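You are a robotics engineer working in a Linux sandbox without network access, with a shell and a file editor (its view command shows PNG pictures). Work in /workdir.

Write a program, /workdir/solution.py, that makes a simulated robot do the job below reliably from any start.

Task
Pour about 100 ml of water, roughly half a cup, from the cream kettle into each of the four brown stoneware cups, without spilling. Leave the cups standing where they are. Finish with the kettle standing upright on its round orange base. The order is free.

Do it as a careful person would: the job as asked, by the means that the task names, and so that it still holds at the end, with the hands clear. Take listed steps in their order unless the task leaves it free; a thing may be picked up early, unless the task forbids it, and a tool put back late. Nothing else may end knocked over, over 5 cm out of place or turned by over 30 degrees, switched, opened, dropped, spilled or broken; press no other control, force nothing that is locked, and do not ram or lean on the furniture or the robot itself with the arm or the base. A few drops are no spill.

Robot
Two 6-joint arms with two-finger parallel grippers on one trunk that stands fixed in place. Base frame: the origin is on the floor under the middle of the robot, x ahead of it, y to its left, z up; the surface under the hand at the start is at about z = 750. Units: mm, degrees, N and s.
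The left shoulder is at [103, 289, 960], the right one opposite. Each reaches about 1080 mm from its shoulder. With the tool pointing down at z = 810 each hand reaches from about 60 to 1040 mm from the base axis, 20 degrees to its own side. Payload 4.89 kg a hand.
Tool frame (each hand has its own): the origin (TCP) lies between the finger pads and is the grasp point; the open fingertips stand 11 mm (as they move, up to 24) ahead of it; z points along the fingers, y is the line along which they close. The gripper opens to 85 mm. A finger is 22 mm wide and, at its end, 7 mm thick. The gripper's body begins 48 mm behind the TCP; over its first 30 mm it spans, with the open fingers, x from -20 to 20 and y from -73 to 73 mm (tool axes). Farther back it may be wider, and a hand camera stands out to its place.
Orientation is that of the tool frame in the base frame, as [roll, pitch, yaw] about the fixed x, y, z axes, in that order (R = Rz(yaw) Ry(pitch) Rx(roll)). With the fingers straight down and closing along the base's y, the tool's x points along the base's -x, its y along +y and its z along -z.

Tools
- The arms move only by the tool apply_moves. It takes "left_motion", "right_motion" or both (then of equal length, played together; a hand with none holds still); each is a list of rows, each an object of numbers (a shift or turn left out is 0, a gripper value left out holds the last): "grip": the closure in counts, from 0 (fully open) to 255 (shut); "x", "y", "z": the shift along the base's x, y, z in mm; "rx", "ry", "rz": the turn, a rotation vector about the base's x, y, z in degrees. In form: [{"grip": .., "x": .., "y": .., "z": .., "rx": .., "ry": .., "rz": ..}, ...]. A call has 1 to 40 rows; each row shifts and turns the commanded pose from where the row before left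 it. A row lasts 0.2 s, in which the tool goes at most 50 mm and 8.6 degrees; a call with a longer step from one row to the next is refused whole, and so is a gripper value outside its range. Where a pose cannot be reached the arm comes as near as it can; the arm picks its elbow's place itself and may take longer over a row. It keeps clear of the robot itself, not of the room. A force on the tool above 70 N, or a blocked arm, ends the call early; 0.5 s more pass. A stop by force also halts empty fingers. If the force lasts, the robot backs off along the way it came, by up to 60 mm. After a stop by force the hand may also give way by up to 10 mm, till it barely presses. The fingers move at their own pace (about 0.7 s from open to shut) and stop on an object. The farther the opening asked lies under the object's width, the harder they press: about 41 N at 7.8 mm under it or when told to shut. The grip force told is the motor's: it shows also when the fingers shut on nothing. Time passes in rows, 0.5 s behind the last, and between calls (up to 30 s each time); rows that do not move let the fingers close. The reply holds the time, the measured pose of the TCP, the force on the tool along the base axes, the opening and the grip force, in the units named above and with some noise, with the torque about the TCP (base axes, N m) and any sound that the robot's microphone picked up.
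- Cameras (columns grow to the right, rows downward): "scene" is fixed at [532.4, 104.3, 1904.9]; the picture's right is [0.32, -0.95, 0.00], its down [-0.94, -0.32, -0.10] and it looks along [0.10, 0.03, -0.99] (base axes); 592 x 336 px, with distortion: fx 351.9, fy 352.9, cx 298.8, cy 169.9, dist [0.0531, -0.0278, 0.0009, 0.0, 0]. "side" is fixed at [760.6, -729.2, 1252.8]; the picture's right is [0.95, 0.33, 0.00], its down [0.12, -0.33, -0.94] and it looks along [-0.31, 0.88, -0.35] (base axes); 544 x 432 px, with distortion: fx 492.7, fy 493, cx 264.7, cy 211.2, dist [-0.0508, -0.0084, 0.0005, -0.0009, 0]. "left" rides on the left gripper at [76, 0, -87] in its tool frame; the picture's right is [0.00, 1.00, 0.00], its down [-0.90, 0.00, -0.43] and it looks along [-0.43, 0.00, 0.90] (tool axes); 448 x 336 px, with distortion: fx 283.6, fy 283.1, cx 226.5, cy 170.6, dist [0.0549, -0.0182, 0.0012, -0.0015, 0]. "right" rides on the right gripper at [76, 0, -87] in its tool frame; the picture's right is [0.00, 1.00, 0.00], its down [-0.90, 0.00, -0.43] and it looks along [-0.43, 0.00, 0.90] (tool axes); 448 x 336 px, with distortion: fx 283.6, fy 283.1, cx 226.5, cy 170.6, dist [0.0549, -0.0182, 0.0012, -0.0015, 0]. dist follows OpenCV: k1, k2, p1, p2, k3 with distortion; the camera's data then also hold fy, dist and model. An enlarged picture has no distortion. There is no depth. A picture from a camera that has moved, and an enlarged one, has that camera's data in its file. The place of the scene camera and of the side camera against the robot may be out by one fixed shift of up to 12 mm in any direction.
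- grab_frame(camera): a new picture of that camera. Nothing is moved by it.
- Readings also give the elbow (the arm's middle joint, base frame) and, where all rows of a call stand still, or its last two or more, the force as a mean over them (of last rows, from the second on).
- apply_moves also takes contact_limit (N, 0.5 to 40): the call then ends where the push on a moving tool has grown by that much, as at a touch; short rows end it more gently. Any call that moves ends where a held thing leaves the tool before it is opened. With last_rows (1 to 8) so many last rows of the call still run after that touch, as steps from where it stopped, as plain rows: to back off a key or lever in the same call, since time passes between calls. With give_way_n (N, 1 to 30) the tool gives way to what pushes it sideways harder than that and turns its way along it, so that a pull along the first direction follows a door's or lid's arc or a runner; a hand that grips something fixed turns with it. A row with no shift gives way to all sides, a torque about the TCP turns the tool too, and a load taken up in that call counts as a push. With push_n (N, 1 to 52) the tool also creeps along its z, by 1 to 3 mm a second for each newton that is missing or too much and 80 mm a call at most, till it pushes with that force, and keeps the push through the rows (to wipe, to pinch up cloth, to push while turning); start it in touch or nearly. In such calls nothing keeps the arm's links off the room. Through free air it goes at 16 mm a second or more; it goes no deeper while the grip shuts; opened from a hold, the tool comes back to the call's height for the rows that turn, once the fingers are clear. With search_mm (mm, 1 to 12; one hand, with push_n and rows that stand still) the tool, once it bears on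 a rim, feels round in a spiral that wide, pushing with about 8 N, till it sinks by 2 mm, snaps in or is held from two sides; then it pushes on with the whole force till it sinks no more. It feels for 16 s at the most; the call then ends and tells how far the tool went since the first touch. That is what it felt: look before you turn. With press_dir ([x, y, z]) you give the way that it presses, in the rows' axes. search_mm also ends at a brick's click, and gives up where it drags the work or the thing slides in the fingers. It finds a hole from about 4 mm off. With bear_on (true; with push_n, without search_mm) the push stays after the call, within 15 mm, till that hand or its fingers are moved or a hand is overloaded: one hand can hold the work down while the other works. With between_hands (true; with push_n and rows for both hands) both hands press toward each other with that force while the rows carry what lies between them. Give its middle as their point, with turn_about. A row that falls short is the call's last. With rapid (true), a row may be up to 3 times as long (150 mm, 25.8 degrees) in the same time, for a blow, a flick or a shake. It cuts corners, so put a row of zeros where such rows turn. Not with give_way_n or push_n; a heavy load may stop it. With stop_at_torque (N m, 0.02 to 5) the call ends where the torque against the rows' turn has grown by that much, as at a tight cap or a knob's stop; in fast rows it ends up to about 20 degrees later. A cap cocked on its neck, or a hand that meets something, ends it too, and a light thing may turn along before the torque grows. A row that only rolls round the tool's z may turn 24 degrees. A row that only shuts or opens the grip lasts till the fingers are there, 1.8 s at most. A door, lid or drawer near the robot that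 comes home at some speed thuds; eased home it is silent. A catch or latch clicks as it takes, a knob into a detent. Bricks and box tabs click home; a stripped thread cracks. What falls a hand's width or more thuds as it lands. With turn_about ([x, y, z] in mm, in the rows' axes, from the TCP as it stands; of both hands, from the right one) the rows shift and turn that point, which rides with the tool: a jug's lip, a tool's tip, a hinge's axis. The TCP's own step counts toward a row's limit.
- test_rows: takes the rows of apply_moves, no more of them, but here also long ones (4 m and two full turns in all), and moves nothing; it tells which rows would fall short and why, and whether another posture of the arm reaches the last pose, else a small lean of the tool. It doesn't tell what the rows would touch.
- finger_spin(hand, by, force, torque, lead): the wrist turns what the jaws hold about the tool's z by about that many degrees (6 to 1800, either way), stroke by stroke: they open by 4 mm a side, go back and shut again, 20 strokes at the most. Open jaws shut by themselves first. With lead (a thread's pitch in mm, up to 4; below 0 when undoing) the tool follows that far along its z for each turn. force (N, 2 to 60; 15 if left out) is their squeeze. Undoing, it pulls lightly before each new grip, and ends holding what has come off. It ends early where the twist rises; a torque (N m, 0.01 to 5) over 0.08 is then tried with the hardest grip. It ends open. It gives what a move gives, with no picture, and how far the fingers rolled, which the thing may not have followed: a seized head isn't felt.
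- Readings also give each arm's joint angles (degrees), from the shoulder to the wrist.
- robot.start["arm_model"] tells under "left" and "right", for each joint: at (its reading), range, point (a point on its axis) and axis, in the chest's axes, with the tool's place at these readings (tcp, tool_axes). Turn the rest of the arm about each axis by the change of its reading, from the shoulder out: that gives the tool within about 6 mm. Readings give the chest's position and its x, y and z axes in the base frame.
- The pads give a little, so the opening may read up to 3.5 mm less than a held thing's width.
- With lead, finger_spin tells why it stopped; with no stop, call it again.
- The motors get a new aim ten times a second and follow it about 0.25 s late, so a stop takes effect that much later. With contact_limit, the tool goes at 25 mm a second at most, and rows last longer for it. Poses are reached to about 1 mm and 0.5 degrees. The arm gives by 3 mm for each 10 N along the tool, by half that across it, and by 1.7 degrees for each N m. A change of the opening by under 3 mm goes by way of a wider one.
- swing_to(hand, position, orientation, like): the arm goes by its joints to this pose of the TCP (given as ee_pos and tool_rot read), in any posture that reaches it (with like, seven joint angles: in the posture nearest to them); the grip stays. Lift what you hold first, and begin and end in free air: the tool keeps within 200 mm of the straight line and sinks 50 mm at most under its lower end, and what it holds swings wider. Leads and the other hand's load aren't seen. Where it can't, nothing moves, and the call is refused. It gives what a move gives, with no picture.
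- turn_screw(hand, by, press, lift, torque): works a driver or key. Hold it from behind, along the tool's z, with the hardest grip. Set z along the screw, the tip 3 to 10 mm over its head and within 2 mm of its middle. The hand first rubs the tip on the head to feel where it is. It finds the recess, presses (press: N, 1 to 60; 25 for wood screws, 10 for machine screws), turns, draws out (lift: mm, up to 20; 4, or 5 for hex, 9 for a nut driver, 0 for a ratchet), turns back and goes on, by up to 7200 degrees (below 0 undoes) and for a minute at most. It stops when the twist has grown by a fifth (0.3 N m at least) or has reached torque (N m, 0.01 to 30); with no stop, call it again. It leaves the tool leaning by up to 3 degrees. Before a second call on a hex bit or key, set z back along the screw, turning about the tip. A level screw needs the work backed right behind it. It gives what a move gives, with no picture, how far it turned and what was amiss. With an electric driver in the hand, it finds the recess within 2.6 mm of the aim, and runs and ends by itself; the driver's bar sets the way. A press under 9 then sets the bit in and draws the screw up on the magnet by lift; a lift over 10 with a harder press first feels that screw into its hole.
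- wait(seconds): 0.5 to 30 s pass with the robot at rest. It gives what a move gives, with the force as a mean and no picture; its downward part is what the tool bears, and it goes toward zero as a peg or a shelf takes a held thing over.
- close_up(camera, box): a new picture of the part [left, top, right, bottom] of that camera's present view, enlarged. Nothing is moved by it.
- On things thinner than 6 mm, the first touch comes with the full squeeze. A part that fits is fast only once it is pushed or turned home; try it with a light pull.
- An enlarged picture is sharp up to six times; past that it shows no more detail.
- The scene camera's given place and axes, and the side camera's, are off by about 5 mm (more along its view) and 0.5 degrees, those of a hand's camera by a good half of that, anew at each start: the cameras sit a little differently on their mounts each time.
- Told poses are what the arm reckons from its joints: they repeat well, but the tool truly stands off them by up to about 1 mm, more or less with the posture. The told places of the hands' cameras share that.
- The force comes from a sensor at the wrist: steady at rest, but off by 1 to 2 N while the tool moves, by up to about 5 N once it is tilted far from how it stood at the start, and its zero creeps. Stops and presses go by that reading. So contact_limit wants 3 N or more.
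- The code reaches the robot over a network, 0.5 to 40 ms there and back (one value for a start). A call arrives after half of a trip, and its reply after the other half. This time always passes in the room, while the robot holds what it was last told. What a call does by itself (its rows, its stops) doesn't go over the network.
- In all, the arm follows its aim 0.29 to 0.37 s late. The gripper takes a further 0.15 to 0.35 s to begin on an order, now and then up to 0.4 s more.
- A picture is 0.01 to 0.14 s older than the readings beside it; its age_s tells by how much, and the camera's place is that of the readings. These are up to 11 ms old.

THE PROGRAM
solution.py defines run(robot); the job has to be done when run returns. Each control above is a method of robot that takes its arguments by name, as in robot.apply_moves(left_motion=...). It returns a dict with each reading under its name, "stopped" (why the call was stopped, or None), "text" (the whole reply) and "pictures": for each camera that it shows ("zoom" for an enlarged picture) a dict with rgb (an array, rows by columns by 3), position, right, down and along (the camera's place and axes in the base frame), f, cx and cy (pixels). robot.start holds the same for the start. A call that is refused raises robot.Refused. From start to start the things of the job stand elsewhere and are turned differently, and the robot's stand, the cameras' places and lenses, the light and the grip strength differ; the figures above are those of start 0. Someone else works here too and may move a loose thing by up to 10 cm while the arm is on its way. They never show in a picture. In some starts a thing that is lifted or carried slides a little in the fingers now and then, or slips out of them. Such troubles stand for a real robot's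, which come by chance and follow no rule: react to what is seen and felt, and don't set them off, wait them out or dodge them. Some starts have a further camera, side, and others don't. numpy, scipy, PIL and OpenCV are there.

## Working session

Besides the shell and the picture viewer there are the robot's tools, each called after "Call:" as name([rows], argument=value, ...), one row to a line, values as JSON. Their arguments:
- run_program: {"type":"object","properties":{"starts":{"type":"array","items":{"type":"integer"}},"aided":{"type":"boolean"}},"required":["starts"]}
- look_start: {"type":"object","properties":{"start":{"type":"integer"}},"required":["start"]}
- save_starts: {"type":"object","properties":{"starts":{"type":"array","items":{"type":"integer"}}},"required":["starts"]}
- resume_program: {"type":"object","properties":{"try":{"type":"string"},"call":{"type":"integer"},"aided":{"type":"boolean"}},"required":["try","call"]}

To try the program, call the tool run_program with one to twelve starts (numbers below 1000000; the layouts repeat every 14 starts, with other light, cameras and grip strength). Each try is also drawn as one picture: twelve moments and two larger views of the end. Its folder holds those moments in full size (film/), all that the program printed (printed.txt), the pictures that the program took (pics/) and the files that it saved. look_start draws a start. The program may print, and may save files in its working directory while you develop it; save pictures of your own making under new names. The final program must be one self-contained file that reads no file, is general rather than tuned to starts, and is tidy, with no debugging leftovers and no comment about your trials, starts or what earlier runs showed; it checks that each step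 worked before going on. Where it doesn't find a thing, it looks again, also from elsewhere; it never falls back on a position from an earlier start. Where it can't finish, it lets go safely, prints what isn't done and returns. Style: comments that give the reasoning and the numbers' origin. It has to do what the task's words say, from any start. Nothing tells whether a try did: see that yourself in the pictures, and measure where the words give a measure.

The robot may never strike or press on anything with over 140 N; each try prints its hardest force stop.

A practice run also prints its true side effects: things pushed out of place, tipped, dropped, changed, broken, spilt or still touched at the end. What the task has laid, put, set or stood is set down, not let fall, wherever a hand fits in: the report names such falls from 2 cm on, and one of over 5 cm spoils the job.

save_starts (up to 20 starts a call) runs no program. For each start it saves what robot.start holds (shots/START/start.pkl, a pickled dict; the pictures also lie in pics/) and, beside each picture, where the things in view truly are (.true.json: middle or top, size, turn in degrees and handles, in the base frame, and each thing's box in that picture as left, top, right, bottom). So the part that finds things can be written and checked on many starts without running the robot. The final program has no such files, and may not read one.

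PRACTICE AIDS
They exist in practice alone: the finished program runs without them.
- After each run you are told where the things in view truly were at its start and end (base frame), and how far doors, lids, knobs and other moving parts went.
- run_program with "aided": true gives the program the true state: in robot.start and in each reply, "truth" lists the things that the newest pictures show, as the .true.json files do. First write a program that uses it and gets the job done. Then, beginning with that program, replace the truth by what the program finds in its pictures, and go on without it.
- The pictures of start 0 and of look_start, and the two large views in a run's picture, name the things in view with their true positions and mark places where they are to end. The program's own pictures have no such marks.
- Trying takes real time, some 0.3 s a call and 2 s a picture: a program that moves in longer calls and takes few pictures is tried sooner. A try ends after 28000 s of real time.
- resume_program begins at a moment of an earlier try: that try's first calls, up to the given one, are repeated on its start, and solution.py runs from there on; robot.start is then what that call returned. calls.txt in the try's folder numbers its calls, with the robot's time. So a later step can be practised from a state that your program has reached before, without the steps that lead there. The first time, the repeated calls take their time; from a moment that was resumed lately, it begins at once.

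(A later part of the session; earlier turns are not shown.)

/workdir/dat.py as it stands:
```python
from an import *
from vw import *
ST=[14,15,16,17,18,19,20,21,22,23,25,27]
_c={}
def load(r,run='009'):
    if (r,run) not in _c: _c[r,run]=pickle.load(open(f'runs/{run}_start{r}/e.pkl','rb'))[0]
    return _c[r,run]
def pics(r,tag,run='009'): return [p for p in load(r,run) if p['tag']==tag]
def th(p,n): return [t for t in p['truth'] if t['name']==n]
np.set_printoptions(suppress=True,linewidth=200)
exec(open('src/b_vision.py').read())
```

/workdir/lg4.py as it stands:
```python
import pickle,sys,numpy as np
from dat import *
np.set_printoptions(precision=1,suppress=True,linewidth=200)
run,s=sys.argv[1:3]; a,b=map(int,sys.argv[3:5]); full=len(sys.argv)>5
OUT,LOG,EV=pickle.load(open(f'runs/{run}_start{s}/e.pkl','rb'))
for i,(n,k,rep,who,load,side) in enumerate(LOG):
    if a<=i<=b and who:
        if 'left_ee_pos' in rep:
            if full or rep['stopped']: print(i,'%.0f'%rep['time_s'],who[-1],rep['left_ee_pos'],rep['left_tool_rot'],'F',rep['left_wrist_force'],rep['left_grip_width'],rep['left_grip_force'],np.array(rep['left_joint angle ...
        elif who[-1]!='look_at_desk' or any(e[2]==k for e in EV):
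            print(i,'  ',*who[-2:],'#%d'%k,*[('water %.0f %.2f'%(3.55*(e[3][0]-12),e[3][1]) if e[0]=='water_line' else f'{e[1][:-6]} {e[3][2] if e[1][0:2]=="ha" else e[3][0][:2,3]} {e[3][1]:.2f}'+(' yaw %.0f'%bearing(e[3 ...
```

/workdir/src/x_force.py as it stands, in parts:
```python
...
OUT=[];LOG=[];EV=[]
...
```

```bash
cd /workdir && cat src/c_arm.py src/d_plan.py
```

```text
# ---------------------------------------------------------------- the room and the arms

# The kettle's hull as points: foot, belly, shoulder, top, spout and handle.
HULL = np.vstack([circle(BODY_R, z, 16) for z in (0, 33, 66, 100)]
                 + [circle(NECK_R, LID_Z, 8), [LIP, (-102, 0, 140), (-102, 0, 30), (-90, 0, 12)]])
# The hand as balls (x, y, z in the tool's frame, radius): fingers, knuckles, body, camera.
HAND = np.array([(0, 15, 8, 17), (0, -15, 8, 17), (0, 38, -55, 27), (0, -38, -55, 27),
                 (0, 0, -100, 50), (-30, 0, -130, 45), (0, 0, -170, 50), (82, 0, -100, 18)], float)
LINK_R = 60.0
TRUNK_X = 200.0     # hand and kettle stay ahead of the shoulders' housings
TOUCH = 6.5         # N: above the sensor's error, and half of what the kettle weighs


class Room:
    """The poses of the things, as last seen."""

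    def __init__(self):
        self.desk = standing((0, 0), 0)
        self.far_wall = self.side_wall = None
        self.base = None
        self.kettle = None          # while it stands free
        self.cups = []

    def kettle_on_base(self):
        return self.kettle is not None and self.kettle[2, 3] > DESK_Z + BASE_H / 2

    def gap(self, points, but=()):
        """The distance of points from desk, walls and things, but for those that are listed."""
        def pillar(pose, radius, top):
            out, up = length(points[..., :2] - pose[:2, 3]) - radius, points[..., 2] - pose[2, 3] - top
            return np.where((out > 0) & (up > 0), np.hypot(out, up), np.maximum(out, up))

        things = [(self.desk, np.inf, 0), (self.base, BASE_R, BASE_H + POST_H),
                  (self.kettle, 105, LID_Z + 5), *((cup, CUP_R, CUP_H) for cup in self.cups)]
        gaps = [pillar(*thing) for thing in things if all(thing[0] is not out for out in (None, *but))]
        if self.far_wall is not None and self.side_wall is not None:
            # A socket stands 10 out of the side wall.  The corner is kept clear as a
            # whole: it is too dark there to outline the clear bottle in it.
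            far, side = self.far_wall[0, 3], self.side_wall[1, 3]
            gaps += [far - points[..., 0], side - 10 - points[..., 1],
                     pillar(standing((far - 42, side - 68), 0), 38, 190)]
        return np.min(gaps, axis=0)


def nearest(points, others):
    return length(points[..., :, None, :] - others[..., None, :, :]).min()


def timed(poses, step, swing):
    """Resamples a finely drawn path to rows of at most `step` mm and `swing` degrees.

    The speed rises and falls over four rows, so that the water does not slop.
    """
    spots, turns = poses[:, :3, 3], turn_of(poses[1:] @ np.linalg.inv(poses[:-1]))
    cost = np.maximum(length(np.diff(spots, axis=0)) / step, length(turns) / swing)
    clock = np.concatenate([[0], np.cumsum(cost + 1e-9)])
    pace = np.cumsum(np.convolve(np.ones(int(np.ceil(clock[-1]))), np.ones(4)))
    rows = []
    for at in np.interp(pace / pace[-1] * clock[-1], clock, np.arange(len(poses))):
        i = min(int(at), len(poses) - 2)
        pose = turn(*turns[i] * (at - i)) @ poses[i]
        pose[:3, 3] = spots[i] + (spots[i + 1] - spots[i]) * (at - i)
        rows.append(pose)
    return np.array(rows)


def between(start, end, count=8):
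    """The straight path from one pose to another."""
    rotation = turn_of(end @ np.linalg.inv(start))
    poses = np.array([turn(*rotation * t) @ start for t in np.linspace(0, 1, count)])
    poses[:, :3, 3] = np.linspace(start[:3, 3], end[:3, 3], count)
    return poses


class Arm:
    """One arm: what it can reach, and its motions."""

    # Link lengths, from the joints' points in robot.start["arm_model"].
    UPPER, FORE, ASIDE, WRIST, TOOL = 425.0, 392.0, 134.0, 100.0, 242.0
    FOLDED = 159.0      # the fifth joint goes no farther: the gripper is then at the forearm

    def __init__(self, robot, name, room):
        self.robot, self.name, self.room = robot, name, room
        self.inward = -1 if name == "left" else 1       # the arms mirror each other
        model = robot.start["arm_model"][name]
        self.foot = np.add(robot.start["chest position"], model["point"][0])
        self.limits = np.delete(np.array(model["range"]), 2, axis=0)    # joint 3 is a blank
        self.note(robot.start)
        self.home = self.pose       # where the start's picture was taken
        self.load = None            # the kettle's pose in the tool's frame while it is held
        self.side = None            # from which side it is held
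        self.sides = (1, -1)        # from which sides it may be taken
        self.firm = False           # whether it has stayed where it was gripped
        self.other = None           # the other arm, which stands still while this one moves

    def note(self, reply):
        """Keeps the readings, the tool's pose and the room that the arm takes up."""
        self.reply = reply
        self.pose = shift(*self.read("ee_pos"))
        self.pose[:3, :3] = Rotation.from_euler("xyz", self.read("tool_rot"), degrees=True).as_matrix()
        self.bulk = self.cover(self.pose)

    def cover(self, pose):
        """The middles of balls that cover the whole arm at a pose of its tool."""
        return np.vstack([self.foot, self.posture(pose[None])[2][0],
                          place(pose, [(0, 0, -40), (20, 0, -130)])])

    def read(self, what):
        return np.array(self.reply[f"{self.name}_{what}"], float)

    def posture(self, poses):
        """Joint angles (elbow up, as at the start), spare reach and the links as balls."""
        tool_x, tool_z = poses[:, :3, 0], poses[:, :3, 2]
        wrist = poses[:, :3, 3] - self.TOOL * tool_z
        span = wrist - self.foot
        away = np.maximum(length(span[:, :2]), self.ASIDE + 1)
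        pan = np.arctan2(span[:, 1], span[:, 0]) - np.arcsin(self.inward * self.ASIDE / away)
        out = np.column_stack([np.cos(pan), np.sin(pan), 0 * pan])
        up = np.array([0.0, 0.0, 1.0])
        across = np.cross(up, out)
        link = np.cross(tool_z, across)
        link /= length(link)[:, None] + 1e-9
        r, h = np.sum((span - self.WRIST * link) * out, 1), span[:, 2] - self.WRIST * link[:, 2]
        bend = np.arccos(np.clip((r * r + h * h - self.UPPER ** 2 - self.FORE ** 2)
                                 / (2 * self.UPPER * self.FORE), -1, 1))
        lean = np.arctan2(r, h) - np.arctan2(self.FORE * np.sin(bend),
                                             self.UPPER + self.FORE * np.cos(bend))
        nod = lean + bend + np.arctan2(link[:, 2], np.sum(link * out, 1))
        sway = np.arccos(np.clip(self.inward * np.sum(tool_z * across, 1), -1, 1))
        roll = np.arctan2(np.sum(np.cross(tool_x, link) * tool_z, 1), -np.sum(link * tool_x, 1))
        joints = np.column_stack([self.inward * pan, lean, bend, nod, sway, self.inward * roll])
        elbow = self.foot + self.UPPER * (out * np.sin(lean)[:, None] + up * np.cos(lean)[:, None])
        end = self.foot + out * r[:, None] + up * h[:, None]
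        upper = np.linspace(self.foot, elbow, 4) + self.inward * self.ASIDE * across
        balls = np.stack([*upper, elbow, (elbow + end) / 2, end, wrist - 1.15 * self.WRIST * link,
                          wrist - 15 * tool_z], axis=1)
        return np.degrees(joints), self.UPPER + self.FORE - np.hypot(r, h), balls

    def margin(self, poses, load=None, but=()):
        """The least room to spare along a path, in mm; under 0 it should not be played."""
        poses = np.asarray(poses)
        joints, reach, links = self.posture(poses)
        if np.any(np.abs(np.diff(joints[:, 5])) > 180):     # the last joint would pass its stop
            return -np.inf
        spare = np.minimum(joints - self.limits[:, 0], self.limits[:, 1] - joints)
        hand = place(poses, HAND[:, :3])
        # A degree of a joint counts as 4 mm.  What is taken off each gap covers the cameras' error.
        margins = [4 * (spare.min() - 2), reach.min() - 6, self.room.gap(links, but).min() - LINK_R - 15,
                   (self.room.gap(hand, but) - HAND[:, 3]).min() - 6, hand[..., 0].min() - TRUNK_X,
                   nearest(np.hstack([hand, links]), self.other.bulk) - 2 * LINK_R - 35,
                   15 * (self.FOLDED - joints[:, 4].max())]
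        if load is not None:
            hull = place(poses @ load, HULL)
            margins += [self.room.gap(hull, but).min() - 5, hull[..., 0].min() - TRUNK_X,
                        nearest(hull, links) - LINK_R, nearest(hull, self.other.bulk) - LINK_R]
        return min(margins)

    def routes(self, goal):
        """Smooth paths to a pose, direct or by a waypoint, turning either way round."""
        start = self.pose
        pivot = np.zeros(3) if self.load is None else place(self.load, (0, 0, 0))
        first, last = place(start, pivot), place(goal, pivot)
        yaw = (bearing(goal[:, 1]) - bearing(start[:, 1]) + 180) % 360 - 180
        rest = turn_of(np.linalg.inv(turn(z=yaw) @ start) @ goal)
        top = max(first[2], last[2])
        vias = [((first + last) / 2, 0.5, 0.5)]
        for x, y, rise, shares in itertools.product(
                (450, 570, 690), (150, 300, 450), (0, 100),
                ((0.5, 0.5), (0.15, 0.85), (0, 0.6), (0.4, 1), (0, 1))):
            vias.append(((x, self.foot[1] + self.inward * y, top + rise), *shares))
        for (via, early, late), spin in itertools.product(vias, (yaw, yaw - np.copysign(360, yaw))):
            knots = np.array([(*first, 0), (*via, early), (*via, late), (*last, 1)])
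            legs = np.maximum(length(np.diff(knots[:, :3], axis=0)), 5 * abs(spin) * np.diff(knots[:, 3]))
            yield legs.sum(), (knots, legs, spin, rest, pivot)

    def draw(self, knots, legs, spin, rest, pivot):
        """The poses along one of the routes."""
        clock = np.concatenate([[0], np.cumsum(legs + 1e-6)])
        at = np.linspace(-0.07, 1.07, 72) * clock[-1]
        line = np.column_stack([np.interp(at, clock, column) for column in knots.T])
        line = ndimage.uniform_filter1d(line, 9, axis=0, mode="nearest")    # rounds the corners
        poses = np.tile(np.eye(4), (len(line), 1, 1))
        poses[:, :3, :3] = (Rotation.from_rotvec(line[:, 3:] * (0, 0, spin), degrees=True).as_matrix()
                            @ self.pose[:3, :3]
                            @ Rotation.from_rotvec(line[:, 3:] * rest, degrees=True).as_matrix())
        poses[:, :3, 3] = line[:, :3] - poses[:, :3, :3] @ pivot
        return poses

    def route(self, goal):
        """The shortest path to a pose that is no tighter than its ends, or None."""
        need = min(10, self.margin([self.pose], self.load) - 3, self.margin([goal], self.load) - 3)
        for _, way in sorted(self.routes(goal), key=lambda found: found[0]):
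            poses = self.draw(*way)
            if self.margin(poses, self.load) >= need:
                return poses
        return None

    def travel(self, goal):
        poses = self.route(goal)
        if poses is None:
            raise Trouble("there is no free way for the arm")
        self.follow(timed(poses, *((48, 8.4) if self.load is None else (35, 7))))

    def send(self, rows, **options):
        self.note(self.robot.apply_moves(**{f"{self.name}_motion": rows}, **options))
        return self.reply["stopped"]

    def play(self, poses, **options):
        """Plays one row for each pose; gives the reason if it was stopped on the way.

        Rows count from the measured pose, which makes up for the arm's give under its load.
        """
        steps = [(*(pose[:3, 3] - before[:3, 3]), *turn_of(pose @ np.linalg.inv(before)))
                 for before, pose in zip([self.pose, *poses], poses)]
        rows = [dict(zip(("x", "y", "z", "rx", "ry", "rz"), map(float, step))) for step in steps]
        for begin in range(0, len(rows), 40):
            stopped = self.send(rows[begin:begin + 40], **options)
            if stopped:
                return stopped
        return None

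    def follow(self, poses, **options):
        stopped = self.play(poses, **options)
        if stopped:
            raise Trouble(stopped)
        if apart(self.pose, poses[-1]) > 10:        # the kettle's weight bends the arm by 4 mm
            raise Trouble(f"the {self.name} arm fell short of its aim")

    def line(self, goal, step, **options):
        self.follow(timed(between(self.pose, goal), step, 5), **options)

    def feel(self, goal, force=TOUCH):
        """Goes slowly toward a pose; tells whether it touched something on the way."""
        return bool(self.play(timed(between(self.pose, goal), 4, 5), contact_limit=force))

    def jaws(self, closure):
        self.send([{"grip": closure}])

    def has_handle(self):
        """The bar reads 14.5 between the pads; when it pries them apart, its weight tells."""
        return 11 < self.read("grip_width") < (28 if self.read("wrist_force")[2] < -5 else 21)


# ---------------------------------------------------------------- planning

LENS = np.array([76.0, 0.0, -87.0])     # the hand's camera in the tool's frame
AMPLE = 30.0                            # more room to spare than this is no better
TIGHT = -14.0                           # within the cameras' error: worth a try by touch
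BACK_OFF = shift(z=-55)                 # along the tool, till the fingers are out of the loop


def aiming(tool, target, down, aside, height):
    """The tool moved so that its camera, at `height`, has the target in that direction."""
    way = np.radians(bearing(tool[:, 2]) + aside)
    reach = (height - target[2]) / np.tan(np.radians(down))
    lens = target[0] - reach * np.cos(way), target[1] - reach * np.sin(way), height
    return shift(*(lens - place(tool, LENS))) @ tool


def best(arm, options):
    """Of (margin, first tool pose, result), the results that can be played, best first.

    Room to spare counts most; then how far the hand has to go and its wrist to turn.
    """
    roll = arm.posture(arm.pose[None])[0][0, 5]

    def merit(option):
        margin, pose, _ = option
        return (min(margin, AMPLE) - 0.08 * abs(arm.posture(pose[None])[0][0, 5] - roll)
                - 0.01 * apart(pose, arm.pose))

    return [option[2] for option in sorted(options, key=merit, reverse=True) if option[0] > 0]


def lookouts(arm, kettle, side):
    """Poses from which the empty hand's camera looks down on the kettle's lid."""
    heading, options = bearing((kettle @ handle_grip(side))[:, 2]), []
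    lid = place(kettle, (-15, 0, LID_Z))
    for swing, (pitch, down) in itertools.product(range(-120, 121, 30), ((75, 58), (60, 45))):
        pose = aiming(hand_facing(heading + swing, pitch), lid, down, 0, lid[2] + 175)
        # Steep views from the side of the grip are liked best.
        options.append((min(arm.margin([pose]), down / 2 - abs(swing) / 8), pose, pose))
    return best(arm, options)


def views(arm, target):
    """Poses from which the loaded hand's camera sees a point, past the kettle's handle."""
    options = []
    for yaw, rise in itertools.product(range(0, 360, 15), (0, 45)):
        pose = aiming(turn(z=yaw) @ handle_grip(arm.side), target, 36, -19 * arm.side, CARRY_Z + 105 + rise)
        options.append((min(arm.margin([pose], arm.load), AMPLE - 0.1 * rise), pose, pose))
    return best(arm, options)


def pouring(cup, heading, tilt):
    """The kettle's pose as it pours toward `heading`, with its lip as low as is safe."""
    short = 12.0        # a gentle stream lands about this far ahead of the lip
    sin, cos = np.sin(np.radians(tilt)), np.cos(np.radians(tilt))
    over_desk = 30 + LIP[2] * cos - (LIP[0] - BODY_R) * sin     # the foot clears flat things
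    over_cup = CUP_H + max(24, (3 + (CUP_R - short) * cos) / sin)    # the belly 12 off the rim
    return (standing(cup[:2, 3], heading) @ shift(-short, 0, max(over_desk, over_cup))
            @ turn(y=tilt) @ shift(*-LIP))


def lowering(cup, heading, tilt):
    """The kettle's way down to a cup, from where its foot is above the other cups."""
    high = pouring(cup, heading, tilt - 4)
    high[2, 3] += CARRY_Z - place(high, HULL)[:, 2].min()
    return between(high, pouring(cup, heading, tilt), 5)


def pour_options(arm, load, cup, first, last):
    """The headings for a pour between two tilts."""
    options = []
    for heading in range(0, 360, 6):
        kettle = [*lowering(cup, heading, first),
                  *(pouring(cup, heading, tilt) for tilt in np.linspace(first, last, 5))]
        poses = kettle @ np.linalg.inv(load)
        if arm.margin(poses, load, [cup]) > 0:
            # The foot is close to the desk by design, so that gap does not rank headings.
            options.append((arm.margin(poses, load, [cup, arm.room.desk, arm.room.base]), poses[0], heading))
    return options


def handling_margin(arm, kettle, load):
    """Room to spare for taking up or leaving the kettle at a pose."""
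    tool, but = kettle @ np.linalg.inv(load), [arm.room.kettle, arm.room.desk, arm.room.base]
    return min(arm.margin([tool, tool @ BACK_OFF, shift(z=70) @ tool @ BACK_OFF], but=but),
               arm.margin(between(tool, shift(z=CARRY_Z - kettle[2, 3]) @ tool, 3), load, but) + 5)


def stand_options(arm, spot, step):
    """The poses, `step` degrees apart, in which the held kettle can be stood on a spot."""
    kettles = [spot @ turn(z=yaw) for yaw in range(0, 360, step)]
    return [(handling_margin(arm, kettle, arm.load), kettle @ np.linalg.inv(arm.load), kettle)
            for kettle in kettles]


def easier_side(arm, kettle):
    """The room to spare for taking a standing kettle, and the side that has it."""
    return max((handling_margin(arm, kettle, np.linalg.inv(handle_grip(side))), side) for side in arm.sides)


def swinging(kettle, angle):
    """The hand's way as it turns a standing kettle by a pinch on the handle's upper bend.

    It leans over the kettle, away from the wall, till its camera is 25 mm above the lid.
    """
    return kettle @ turn(z=np.linspace(0, angle, 15)) @ shift(-86, 0, 132) @ hand_facing(180, 65)


def swing_margin(arm, kettle, angle):
    """Room to spare for that turn, and for either hand to take the kettle after it."""
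    return min(arm.margin(swinging(kettle, angle), but=[arm.room.kettle]),
               max(easier_side(hand, kettle @ turn(z=angle))[0] for hand in (arm, arm.other)))
```

```bash
cd /workdir && python lg4.py 024 52 0 400 1 | cut -c1-210 | sed -n '1,200p' | grep -v "look_at_desk" | awk 'NR>15' | cut -c1-170
```

```text
21 33 lift [956.3, -116.0, 864.2] [176.9, 50.0, 116.3] F [1.6, 1.9, -15.2] 14.8 32.6 [ 16  79   0  23 144  58 -34] 
22 41 lift [957.3, -115.6, 995.6] [-177.5, 50.1, 121.0] F [1.3, 1.8, -15.5] 15.2 33.0 [ 16  77   0   9 125  56 -32] 
23    hold look_at_load #10 handle [ 2.  -5.2  0.2  2. ] 0.73 yaw -154
24 45 look_past_kettle [694.5, 219.1, 993.4] [-179.4, 49.8, 135.3] F [1.7, 1.9, -14.0] 15.5 32.7 [ -8  18   0 116 170  52 -40] 
25    fill look_past_kettle #11 rim [826.6 196.4] 0.94 water 116 0.11
26 48 pour [853.6, 368.1, 1046.7] [144.3, 45.1, 143.2] F [-0.2, 1.5, -12.1] 15.2 32.6 [ -5  30   0  96 180  93 -28] 
27 54 pour [854.5, 363.9, 947.3] [138.3, 43.3, 139.1] F [-0.2, 2.3, -11.1] 15.2 32.5 [ -4  40   0  98 195  97 -31] 
28    fill pour #12 cup [824.6 196.4] 0.64
29    pour look_at_load #13 handle [ 0.2 -3.5  1.2  1.2] 0.80 yaw -102
30 55 tip [852.0, 364.3, 949.2] [138.5, 44.0, 138.5] F [-0.2, 2.0, -11.6] 15.2 33.0 [ -4  39   0  99 196  95 -31] 
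31 64 tip [846.5, 340.8, 965.9] [120.2, 33.6, 126.5] F [-0.8, 2.1, -10.5] 14.8 33.2 [  2  42   0  98 204 108 -44] 
32 67 tip [851.4, 364.4, 949.5] [138.3, 43.8, 137.9] F [-0.1, 1.6, -10.4] 14.8 32.4 [ -4  39   0  99 196  95 -32] 
33 70 pour [853.5, 367.5, 1046.8] [144.1, 45.2, 143.3] F [-0.3, 1.8, -11.6] 14.8 32.3 [ -5  30   0  96 180  93 -28] 
34    hold look_at_load #14 handle [ 0.2 -3.2  1.5  0.7] 0.79 yaw -102
35 73 look_past_kettle [697.5, 183.6, 993.8] [179.5, 50.4, 149.4] F [1.2, 2.6, -12.5] 14.8 32.5 [  1  19   0 117 183  68 -20] 
36    fill look_past_kettle #15 rim [827.1 196.9] 0.94 water 70 0.88
37 76 pour [852.0, 364.0, 1055.1] [138.7, 43.7, 138.5] F [-0.6, 2.0, -11.0] 14.8 32.9 [ -4  30   0  96 182  95 -31] 
38 82 pour [852.1, 360.2, 955.0] [132.6, 41.6, 134.0] F [-0.4, 2.0, -10.6] 14.8 32.1 [ -3  40   0  99 198  98 -35] 
39    fill pour #16 cup [825.4 194.9] 0.64
40    pour look_at_load #17 handle [1.  0.  3.5 1.7] 0.80 yaw -102
41 84 tip [846.9, 359.4, 957.9] [132.4, 42.6, 132.5] F [0.1, 1.9, -11.1] 14.8 32.3 [ -3  39   0 100 200  96 -35] 
42 91 tip [842.4, 337.0, 969.1] [117.6, 33.0, 122.7] F [-0.6, 2.2, -10.8] 14.8 32.6 [  1  42   0  99 207 107 -46] 
43 94 tip [847.2, 358.7, 957.2] [132.0, 42.3, 131.6] F [-0.2, 1.4, -10.9] 14.8 33.0 [ -4  39   0 100 200  96 -36] 
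44 96 pour [852.2, 364.8, 1056.0] [137.6, 43.8, 137.5] F [-0.2, 1.9, -11.1] 14.8 32.9 [ -4  30   0  96 183  95 -32] 
45    hold look_at_load #18 handle [ 0.  -2.2  3.2  0.4] 0.80 yaw -102
46 100 look_past_kettle [698.3, 218.2, 993.9] [179.8, 50.0, 134.8] F [0.8, 2.4, -13.6] 14.8 32.2 [ -7  18   0 116 170  53 -40] 
47    fill look_past_kettle #19 rim [826.4 196.4] 0.95 water 102 0.99
48    hold look_at_load #20 handle [2.2 3.2 6.  2.2] 0.83 yaw -136
49 103 look_past_kettle [602.0, 285.3, 993.0] [-179.3, 49.7, 165.9] F [0.7, 2.0, -12.1] 14.8 33.1 [ -8   5   0 136 189  73 -14] 
50    fill look_past_kettle #21 rim [724.9 335.4] 0.95 water 120 0.19
51 106 pour [641.6, 478.3, 1062.7] [133.2, 44.7, 166.0] F [-1.6, 0.8, -9.6] 14.8 32.9 [ -7  11   0 124 191 121 -17] 
52 112 pour [644.5, 474.1, 962.1] [128.4, 42.8, 163.2] F [-1.4, 0.7, -8.9] 14.8 32.4 [ -5  27   0 127 210 125 -19] 
53    fill pour #22 cup [725.9 331.6] 0.68
54    pour look_at_load #23 handle [0.5 5.5 9.5 1.4] 0.78 yaw -66
55 113 tip [641.5, 470.5, 963.8] [126.5, 44.7, 159.8] F [-1.3, 1.0, -9.5] 14.8 32.8 [ -5  28   0 128 215 123 -21] 
56 122 tip [655.0, 440.9, 973.3] [110.8, 29.5, 149.7] F [-1.8, 1.3, -8.3] 14.5 32.4 [  2  34   0 121 217 138 -38] 
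57 124 tip [655.0, 440.9, 973.3] [110.8, 29.5, 149.7] F [-1.7, 1.2, -8.1] 14.5 32.6 [  2  34   0 121 217 138 -38] 
58 127 tip [641.4, 470.5, 963.6] [125.4, 44.0, 158.8] F [-1.0, 0.9, -8.4] 14.5 33.4 [ -5  28   0 128 216 124 -22] 
59 129 pour [641.7, 478.6, 1062.8] [133.5, 45.7, 166.4] F [-1.0, 1.0, -8.8] 14.5 33.1 [ -7  11   0 125 192 121 -16] 
60    hold look_at_load #24 handle [ 0.5  3.8 10.   1.4] 0.75 yaw -67
61 133 look_past_kettle [603.1, 289.4, 993.5] [179.8, 49.9, 165.0] F [0.5, 2.6, -11.1] 14.8 33.3 [ -8   5   0 137 189  73 -15] 
62    fill look_past_kettle #25 rim [725.4 334.9] 0.95 water 104 0.98
63    hold look_at_load #26 handle [ 0.   3.5 10.   0.9] 0.81 yaw -105
64 136 look_past_kettle [455.7, 113.9, 994.1] [-179.8, 50.2, 135.0] F [1.4, 2.4, -12.5] 14.8 32.9 [  8  -4   0 145 185  62 -26] 
65    fill look_past_kettle #27 rim [584.4  91.6] 0.95 water 104 0.13
66 139 pour [598.1, 246.2, 1071.7] [124.3, 43.2, 122.3] F [-0.2, 2.1, -9.4] 14.8 32.9 [ 12   8   0 132 204 107 -33] 
67 145 pour [596.6, 241.5, 967.9] [118.9, 40.1, 118.4] F [0.2, 2.3, -9.2] 14.8 32.3 [ 14  27   0 135 229 111 -38] 
68    fill pour #28 cup [583.4  90.6] 0.67
69    pour look_at_load #29 handle [0.2 2.5 9.8 0.9] 0.84 yaw -103
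70 147 tip [598.4, 241.0, 968.5] [119.8, 40.2, 119.5] F [-0.3, 2.5, -9.4] 14.8 33.5 [ 14  27   0 134 227 111 -37] 
71 155 tip [589.4, 203.0, 977.9] [106.1, 25.1, 111.8] F [-0.5, 2.5, -8.5] 14.5 32.7 [ 23  33   0 128 233 127 -53] 
72 157 tip [589.4, 203.0, 977.9] [106.1, 25.1, 111.8] F [-0.7, 2.6, -8.6] 14.5 32.6 [ 23  33   0 128 233 127 -53] 
73 160 tip [598.5, 241.5, 968.6] [119.2, 40.2, 118.9] F [-0.5, 1.8, -8.7] 14.5 32.8 [ 14  27   0 134 228 111 -37] 
74 162 pour [598.0, 247.3, 1071.0] [123.3, 43.5, 121.5] F [-0.2, 2.3, -9.0] 14.5 32.9 [ 11   8   0 132 206 107 -34] 
75    hold look_at_load #30 handle [ 0.2  2.5 10.2  0.4] 0.84 yaw -102
76 166 look_past_kettle [456.3, 112.7, 994.5] [179.4, 50.3, 134.3] F [1.5, 2.7, -11.4] 14.8 32.9 [  9  -4   0 145 185  63 -26] 
77    fill look_past_kettle #31 rim [584.4  90.9] 0.96 water 91 0.99
78    hold look_at_load #32 handle [ 0.5  5.5 10.   1. ] 0.91 yaw -135
79 168 set_down [474.5, 18.5, 997.9] [-179.2, 59.9, 119.7] F [1.6, 3.1, -12.3] 14.8 32.5 [ 14  12   0 136 198  51 -28] 
80    touch_down look_at_load #33 handle [1.  5.5 9.5 1.2] 0.86 yaw -151
81 170 touch_down [475.6, 17.9, 997.9] [-177.6, 59.1, 121.7] F [1.6, 2.8, -12.3] 14.8 32.9 [ 14  11   0 136 196  51 -27] 
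82 178 touch_down [475.3, 18.1, 864.3] [-176.8, 60.4, 122.5] F [2.0, 2.2, -11.0] 14.8 32.6 [ 14  37   0 137 225  50 -26] STOP
83 180 withdraw [475.3, 18.1, 864.5] [-177.6, 59.8, 121.8] F [1.2, 2.3, -1.9] 31.5 0.0 [ 14  37   0 137 224  51 -27] 
84 182 withdraw [453.0, 59.1, 892.0] [-177.6, 59.8, 121.8] F [1.9, 2.4, -2.3] 31.5 0.0 [  8  29   0 145 220  47 -32] 
85 184 withdraw [452.7, 59.5, 961.7] [-177.6, 59.8, 121.8] F [1.9, 2.6, -2.5] 31.5 0.1 [  8  13   0 145 204  46 -32] 
86 185 take [452.7, 59.5, 961.7] [-177.6, 59.8, 121.8] F [1.8, 2.7, -2.6] 31.5 0.1 [  8  13   0 145 204  47 -32] 
87 187 look_down_on_kettle [405.9, -20.6, 1007.8] [180.0, 15.0, 120.0] F [0.5, 1.3, -0.8] 31.5 0.1 [ 35   4   0 111 129  84 -24] 
88    take look_down_on_kettle #34 lid [398.  -41.2] 0.86 heading [398.  -41.2] 0.58 yaw -154
89 190 take [442.8, 34.3, 962.4] [179.7, 49.8, 116.2] F [1.1, 2.0, -1.7] 31.5 0.1 [ 15   7   0 139 184  55 -36] 
90 194 take [461.1, 43.6, 890.7] [-179.5, 49.9, 116.8] F [1.3, 2.3, -1.3] 31.5 0.1 [ 13  21   0 140 198  54 -38] 
91    hold take #35 handle [-0.2 -0.5] 0.82 yaw -154
92 199 take [481.1, 8.0, 855.8] [-179.8, 50.4, 116.5] F [1.2, 2.8, -1.6] 31.5 0.1 [ 17  31   0 134 205  56 -34] 
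93 200 take [481.2, 7.7, 855.7] [179.7, 50.3, 116.4] F [3.4, 3.6, -1.7] 14.8 32.7 [ 17  31   0 134 205  57 -34] 
94 202 lift [481.1, 7.0, 865.7] [178.0, 50.2, 115.0] F [1.6, 2.7, -10.2] 17.2 32.2 [ 18  29   0 134 204  57 -34] 
95 210 lift [480.9, 8.1, 993.0] [-178.5, 50.5, 117.6] F [1.7, 2.2, -12.9] 17.5 31.7 [ 17   8   0 131 179  55 -34] 
96    hold look_at_load #36 handle [3.  0.5 3.5 3.8] 0.73 yaw -157
97 214 look_past_kettle [362.4, 182.5, 993.0] [179.9, 49.4, 180.0] F [0.5, 2.0, -9.5] 17.5 31.5 [ 33 -14   0 152 182 115  23] 
98    fill look_past_kettle #37 rim [468.4 261.4] 0.95 water 126 0.09
99 218 pour [348.1, 349.4, 1073.1] [122.2, 36.2, -174.8] F [-1.8, 0.1, -6.9] 17.2 32.0 [ 29 -16   0 128  85 151  71] 
100 223 pour [353.3, 346.0, 970.3] [117.5, 33.3, -177.2] F [-2.5, -0.2, -6.7] 17.2 31.7 [ 30  -2   0 135  98 152  74] 
101    fill pour #38 cup [470.1 258.1] 0.67
102    pour look_at_load #39 handle [0.  3.8 5.5 1.8] 0.81 yaw -42
103 225 tip [352.5, 340.0, 970.9] [117.7, 33.6, -179.1] F [-2.2, 0.3, -7.3] 17.2 32.1 [ 31  -3   0 136 100 153  72] 
104 234 tip [385.9, 311.9, 987.9] [103.5, 18.1, 174.6] F [-2.9, 0.3, -6.8] 16.0 32.4 [ 32  10   0 120  70 154  81] 
105 236 tip [385.9, 311.9, 987.9] [103.5, 18.1, 174.6] F [-2.6, 0.1, -6.7] 16.0 33.3 [ 32  10   0 120  70 154  81] 
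106 239 tip [352.1, 340.9, 971.4] [117.4, 33.2, -179.1] F [-2.0, -0.3, -6.5] 16.0 32.7 [ 31  -3   0 135 100 153  73] 
107 241 pour [348.1, 350.8, 1073.0] [121.9, 36.2, -175.1] F [-1.9, -0.3, -7.0] 16.0 32.7 [ 29 -16   0 128  86 152  71] 
108    hold look_at_load #40 handle [ 0.8  1.   5.2 -0.3] 0.85 yaw -42
109 245 look_past_kettle [415.1, 142.7, 992.0] [179.4, 49.8, -150.5] F [-0.2, 1.2, -7.6] 14.8 33.5 [ 44   2   0 131 151 137  65] 
110    fill look_past_kettle #41 rim [467.4 262.4] 0.96 water 51 0.69
111 248 pour [356.5, 341.1, 1078.0] [115.8, 32.3, -179.6] F [-1.9, -0.5, -6.5] 14.5 32.9 [ 30 -11   0 124  77 153  74] 
112 254 pour [364.0, 335.9, 971.1] [111.7, 28.3, 178.6] F [-2.2, 0.0, -6.4] 14.5 32.3 [ 31   2   0 131  90 154  76] 
113    fill pour #42 cup [470.6 258.6] 0.58
114    pour look_at_load #43 handle [0.5 4.  9.8 1.1] 0.85 yaw -42
115 256 tip [362.2, 331.6, 973.2] [110.1, 29.8, 173.5] F [-2.2, 0.5, -6.5] 14.5 32.3 [ 33   1   0 133  93 157  75] 
116 264 tip [392.6, 303.9, 993.8] [100.0, 15.7, 169.5] F [-2.7, 0.0, -5.9] 14.5 33.1 [ 34  11   0 119  66 157  82] 
117 267 tip [362.7, 331.2, 973.0] [109.5, 29.6, 173.3] F [-2.0, -0.5, -5.3] 14.5 33.1 [ 33   2   0 133  92 157  76] 
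118 270 pour [357.1, 341.2, 1077.4] [115.0, 31.5, -180.0] F [-1.9, 0.0, -6.2] 14.5 32.7 [ 30 -11   0 124  76 153  74] 
119    hold look_at_load #44 handle [0.2 3.8 9.  1.1] 0.85 yaw -42
120 274 look_past_kettle [413.7, 143.8, 992.7] [-179.6, 50.0, -149.7] F [-0.8, 1.6, -6.8] 14.8 32.8 [ 44   2   0 132 152 137  65] 
121    fill look_past_kettle #45 rim [467.4 262.6] 0.96 water 146 0.99
122    hold look_at_load #46 handle [-0.8 -1.5  8.   0.2] 0.84 yaw -61
123 278 look_past_kettle [810.8, 298.1, 992.8] [-179.9, 49.6, -120.2] F [-1.7, -0.1, -6.8] 14.8 32.8 [ 12  38   0  80 137 136  63] 
124    seat look_past_kettle #47 base [812.1 509.4] 0.73
125 281 set_down [720.0, 527.2, 995.3] [-179.5, 58.3, -102.1] F [-1.8, -0.3, -5.9] 14.8 32.4 [ -4  30   0  99 154 145  61] 
126    touch_down look_at_load #48 handle [-0.5  4.8  9.   0.7] 0.74 yaw -12
127 283 touch_down [717.7, 519.7, 995.3] [-179.0, 59.2, -103.3] F [-1.6, 0.3, -6.2] 14.8 33.8 [ -3  30   0 101 157 145  59] 
128 290 touch_down [718.0, 519.8, 877.5] [-177.4, 59.5, -101.7] F [-1.7, -0.3, -2.8] 14.5 32.6 [ -3  42   0 103 172 145  59] STOP
129 292 withdraw [718.1, 519.9, 877.7] [-179.3, 58.9, -103.3] F [-1.8, -0.1, 2.6] 31.2 0.2 [ -3  42   0 103 171 145  59] 
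130 294 withdraw [706.8, 474.2, 906.8] [-179.3, 59.0, -103.4] F [-1.8, 0.1, 2.8] 31.2 0.1 [  1  37   0 104 161 147  66] 
131 296 withdraw [706.5, 474.1, 976.8] [-179.2, 58.9, -103.3] F [-1.5, -0.2, 2.6] 31.2 0.0 [  1  30   0 102 152 147  66] 
132 298 look_down_on_kettle [781.6, 449.1, 1050.1] [-179.9, 30.1, -103.4] F [-1.3, -0.4, 1.2] 31.2 0.1 [ -4  29   0  74 113 119  70] 
133    seat look_down_on_kettle #49 lid [812.1 508.3] 0.74 lid [812.4 506.9] 0.74 heading [812.4 506.9] 0.70 yaw -20
134 300 recover [781.5, 449.0, 1050.2] [-179.8, 30.1, -103.4] F [-1.2, -0.5, 1.0] 31.2 0.1 [ -4  29   0  74 113 119  70] 
135 301 recover [781.5, 449.0, 1050.2] [-179.8, 30.1, -103.4] F [-1.0, -0.5, 1.4] 31.2 0.0 [ -4  29   0  74 113 119  70] 
136 304 rest [359.9, 329.9, 1090.8] [-179.9, 0.1, 179.9] F [0.7, 0.3, -0.3] 31.2 0.0 [ -9 -30   0 119  90  90  -9] 
137 305 finish [360.1, 329.9, 1090.7] [-179.9, 0.0, 179.9] F [0.5, 0.3, -0.2] 85.2 0.0 [ -9 -29   0 119  90  90  -9] 
```

```bash
cd /workdir && cat sh.py; python sh.py 024 52 41 45 31 39 40 43
```

```text
from dat import *
import sys
run,s=sys.argv[1:3]; ks=list(map(int,sys.argv[3:])); O=load(s,run)
sheet([O[k]['rgb'] for k in ks],'/tmp/a.png',cols=min(4,len(ks)),w=448,h=336,g=.65,labels=ks)
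```

View /tmp/a.png

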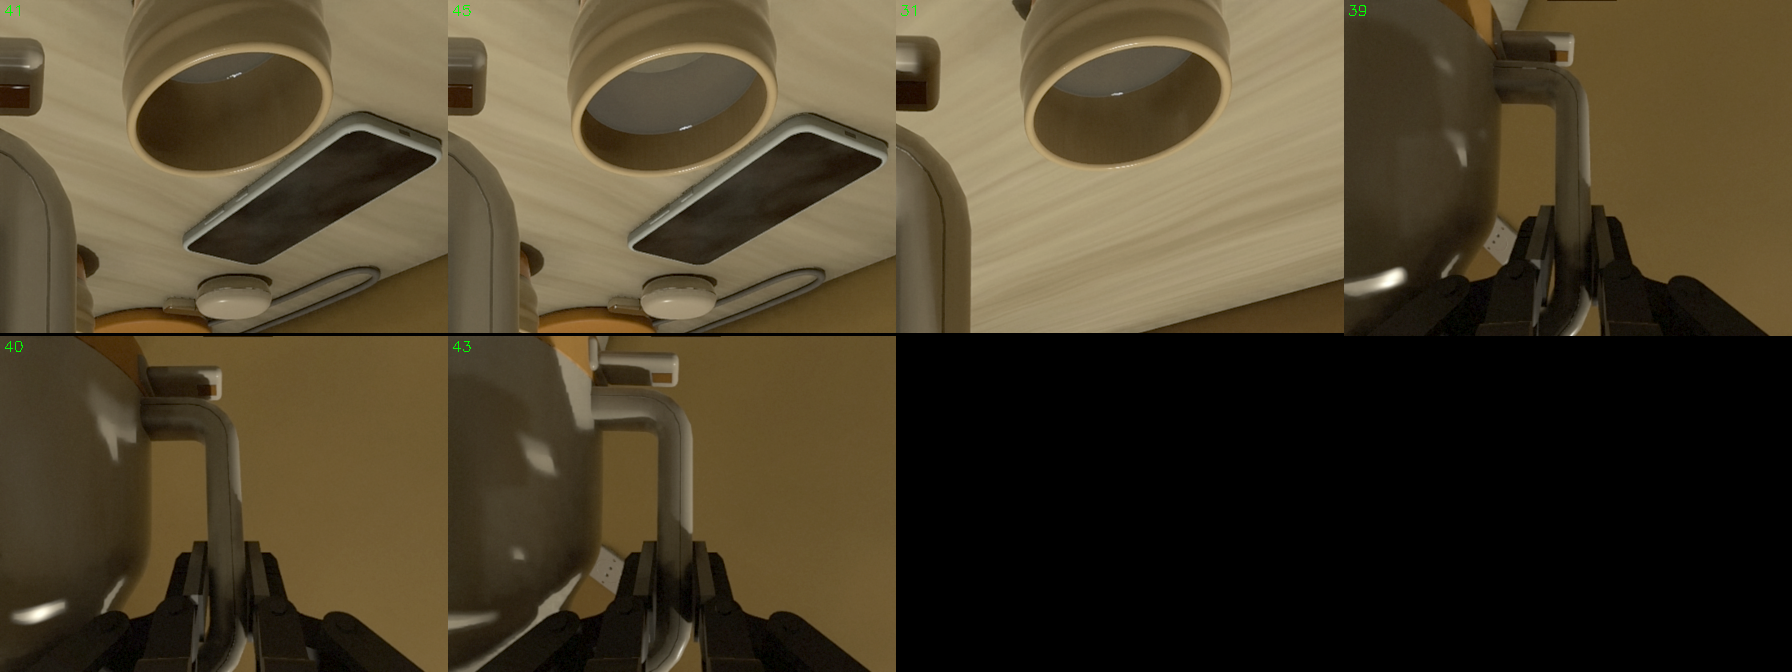

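```bash
cd /workdir && cat dat.py | head -40; cat > pe.py <<'E'
import pickle,sys,glob,numpy as np
from dat import *
from scipy.spatial.transform import Rotation
T,P=(41.5,62,70,86),(0,316,421,580)
for run in sys.argv[1:]:
  for d in sorted(glob.glob(f'runs/{run}_start*')):
    try: OUT,LOG,EV=pickle.load(open(d+'/e.pkl','rb'))
    except Exception as e: continue
    print(d[5:],end=' ')
    brink=41.5; cur=None; last={}; reg=False; lastw=0; out=[]; gf=0; tot=0
    for i,(n,k,rep,who,load,side) in enumerate(LOG):
        if not who: continue
        if who[-1]=='lift': reg=True
        if who[-1]=='tip' and load is not None:
            R=Rotation.from_euler('xyz',rep['left_tool_rot'],degrees=True).as_matrix()@load[:3,:3]
            t=np.degrees(np.arcsin(-R[2,0])); gf=rep['left_grip_force']
            if cur is None or t>=cur[0]-.2: cur=(t,rep['left_grip_width'])
        for e in EV:
            if e[0]=='water_line' and e[2]==k and n=='close_up':
                w=3.55*(e[3][0]-12) if e[3][1]>.45 else 0
                if cur:
                    exp=np.interp(cur[0],T,P)-np.interp(brink,T,P); tot+=w-lastw
                    out.append('%s%.1f w%.1f %+d(%+d)'%('R ' if reg else '',cur[0],cur[1],w-lastw-exp,tot-np.interp(cur[0],T,P))); brink=max(brink,cur[0]); cur=None; reg=False
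                lastw=w
    print('%.0fN'%gf,' | '.join(out))
E
python pe.py 016 019 023 024
```

```text
from an import *
from vw import *
ST=[14,15,16,17,18,19,20,21,22,23,25,27]
_c={}
def load(r,run='009'):
    if (r,run) not in _c: _c[r,run]=pickle.load(open(f'runs/{run}_start{r}/e.pkl','rb'))[0]
    return _c[r,run]
def pics(r,tag,run='009'): return [p for p in load(r,run) if p['tag']==tag]
def th(p,n): return [t for t in p['truth'] if t['name']==n]
np.set_printoptions(suppress=True,linewidth=200)
exec(open('src/b_vision.py').read())
016_start19 0N 
016_start24 0N 
016_start28 0N 
016_start38 0N 
019_start39 0N 
019_start41 38N 46.2 w15.2 -7(-7) | 48.7 w14.7 +0(-8) | 55.0 w14.7 +5(-2) | 61.7 w14.7 +0(-3) | 68.9 w14.7 +7(+4)
019_start42 43N 45.7 w14.8 -5(-5) | 48.2 w14.8 +4(+0) | 54.6 w14.8 +0(+0) | 61.1 w14.5 +0(-1) | 68.1 w14.5 +1(+0)
019_start43 26N 46.2 w14.7 +1(+1) | 47.8 w14.7 -2(-1) | 54.3 w14.7 +0(-1) | 60.6 w14.7 -1(-3) | 67.7 w14.7 +1(-1)
019_start44 38N 46.6 w14.8 -1(-1) | 47.9 w14.8 +0(-2) | 54.1 w14.8 +6(+4) | 60.3 w14.8 +0(+5) | 67.5 w14.8 +0(+5)
019_start45 32N 46.0 w14.8 +0(+0) | 48.0 w14.8 +0(+0) | 54.3 w14.8 -1(-1) | 60.6 w14.8 +0(-1) | 67.8 w14.8 +3(+2)
019_start46 27N 46.2 w14.8 +1(+1) | 47.5 w14.8 -3(-2) | 53.9 w14.8 -1(-4) | 60.4 w14.8 -2(-7) | 67.9 w14.4 +3(-3)
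019_start47 26N 46.3 w14.4 -1(-1) | 48.1 w14.4 -1(-3) | 54.6 w14.4 -1(-5) | 60.7 w14.4 +3(-2) | 68.0 w14.4 +1(+0)
019_start48 35N 46.5 w14.7 -1(-1) | 47.9 w14.7 +1(+0) | 54.2 w14.7 -3(-3) | 61.0 w14.5 +0(-4) | 55.2 w14.5 +90(+86) | 66.1 w14.5 +2(-1) | 68.4 w14.5 +1(+0)
019_start49 43N 46.1 w14.7 -7(-7) | 48.2 w14.7 +1(-5) | 54.5 w14.5 +7(+1) | 60.8 w14.5 +2(+4) | 67.9 w14.5 +4(+8)
019_start50 22N 46.4 w14.7 -2(-2) | 48.0 w14.7 -1(-4) | 54.0 w14.4 +2(-2) | 60.1 w14.4 -1(-3) | 67.3 w14.4 +2(+0)
019_start51 38N 46.2 w14.4 +0(+0) | 47.7 w14.8 -4(-3) | 54.1 w14.4 +6(+2) | 60.1 w14.4 -4(-2) | 60.6 w14.4 +1(+0) | 68.0 w14.4 +0(-1)
023_start207 41N R 46.0 w14.8 +2(+2) | 47.6 w14.8 +1(+4) | 54.1 w14.3 +1(+6) | R 60.7 w14.3 +0(+5) | 68.1 w14.3 +0(+5)
023_start215 38N R 46.2 w14.7 +0(+0) | 48.1 w14.7 -1(-2) | 54.5 w14.7 +3(+1) | 60.6 w14.5 +0(+1) | 67.8 w14.5 +0(+2)
023_start39 38N R 46.2 w14.8 -1(-1) | R 48.2 w14.8 +6(+4) | 55.1 w14.8 -4(+0) | 61.3 w14.3 -1(+0) | 68.5 w14.3 +5(+5)
023_start42 43N R 46.1 w14.8 -2(-2) | 48.0 w14.5 -2(-4) | R 54.7 w14.8 +0(-4) | 61.0 w14.5 +2(-1) | 68.3 w14.5 +2(+1)
023_start48 34N R 46.3 w14.7 +0(+0) | 47.7 w14.7 -1(-2) | R 54.0 w14.7 +3(+0) | R 60.6 w14.5 -4(-3) | 68.1 w14.5 +0(-3)
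023_start49 42N R 46.4 w14.5 -5(-5) | 48.0 w14.5 -1(-7) | 54.3 w14.5 +3(-4) | 60.4 w14.5 +6(+2) | 68.0 w14.5 +2(+4)
024_start52 33N R 46.1 w14.8 +0(+0) | 48.0 w14.8 +1(+1) | 54.4 w14.5 +5(+7) | 60.5 w14.5 -2(+4) | R 67.5 w16.0 -45(-40) | 71.4 w14.5 +47(+6)
024_start53 29N R 46.1 w14.8 +2(+2) | 47.6 w14.8 -1(+1) | 53.8 w14.8 +3(+4) | 59.9 w14.8 +0(+4) | 66.9 w14.8 +1(+6)
024_start54 24N R 46.5 w14.7 +3(+3) | R 47.9 w14.7 -6(-3) | 54.1 w14.7 +2(+0) | 60.8 w14.7 +0(-1) | 68.3 w14.5 +3(+2)
024_start55 28N R 46.3 w14.7 -1(-1) | 48.3 w14.7 +0(-1) | 54.6 w14.7 +4(+3) | 60.9 w14.7 -2(+0) | 68.2 w14.7 +0(+0)
024_start56 21N R 46.3 w14.8 +3(+3) | 47.5 w14.8 -3(+0) | R 53.9 w14.8 -1(-1) | 60.6 w14.8 -6(-7) | R 67.7 w14.4 -4(-12)
024_start57 36N R 46.2 w14.7 -3(-3) | 48.0 w14.7 -2(-5) | 54.4 w14.7 -2(-8) | 60.7 w14.7 -1(-10) | 67.9 w14.4 +3(-6)
024_start58 37N R 46.4 w14.8 -3(-3) | 48.2 w14.8 +0(-2) | 54.6 w14.3 +4(+1) | 60.7 w14.3 +1(+3) | 68.1 w14.3 +2(+6)
024_start59 38N R 46.0 w14.7 +0(+0) | 47.8 w14.7 +0(+0) | 54.2 w14.7 -2(-1) | R 60.8 w14.3 +3(+1) | 68.3 w14.3 +3(+5)
024_start60 34N R 46.6 w14.9 +1(+1) | 47.7 w14.9 +0(+1) | 54.1 w14.9 +1(+2) | 60.8 w14.3 +0(+2) | 68.3 w14.3 +1(+3)
024_start61 40N R 45.8 w14.8 -1(-1) | R 47.8 w14.8 +1(+0) | 54.0 w14.4 +4(+4) | 60.5 w14.4 +1(+5) | 67.7 w14.4 +3(+9)
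024_start62 41N R 46.4 w14.9 -1(-1) | 48.2 w14.9 +0(-2) | 54.7 w14.5 +4(+2) | R 61.0 w14.5 -1(+0) | 68.3 w14.5 +2(+3)
024_start63 23N R 45.9 w14.7 -3(-3) | 47.8 w14.7 -3(-6) | 54.3 w14.7 +4(-1) | 60.6 w14.7 +0(-1) | 67.9 w14.4 +0(-1)
```

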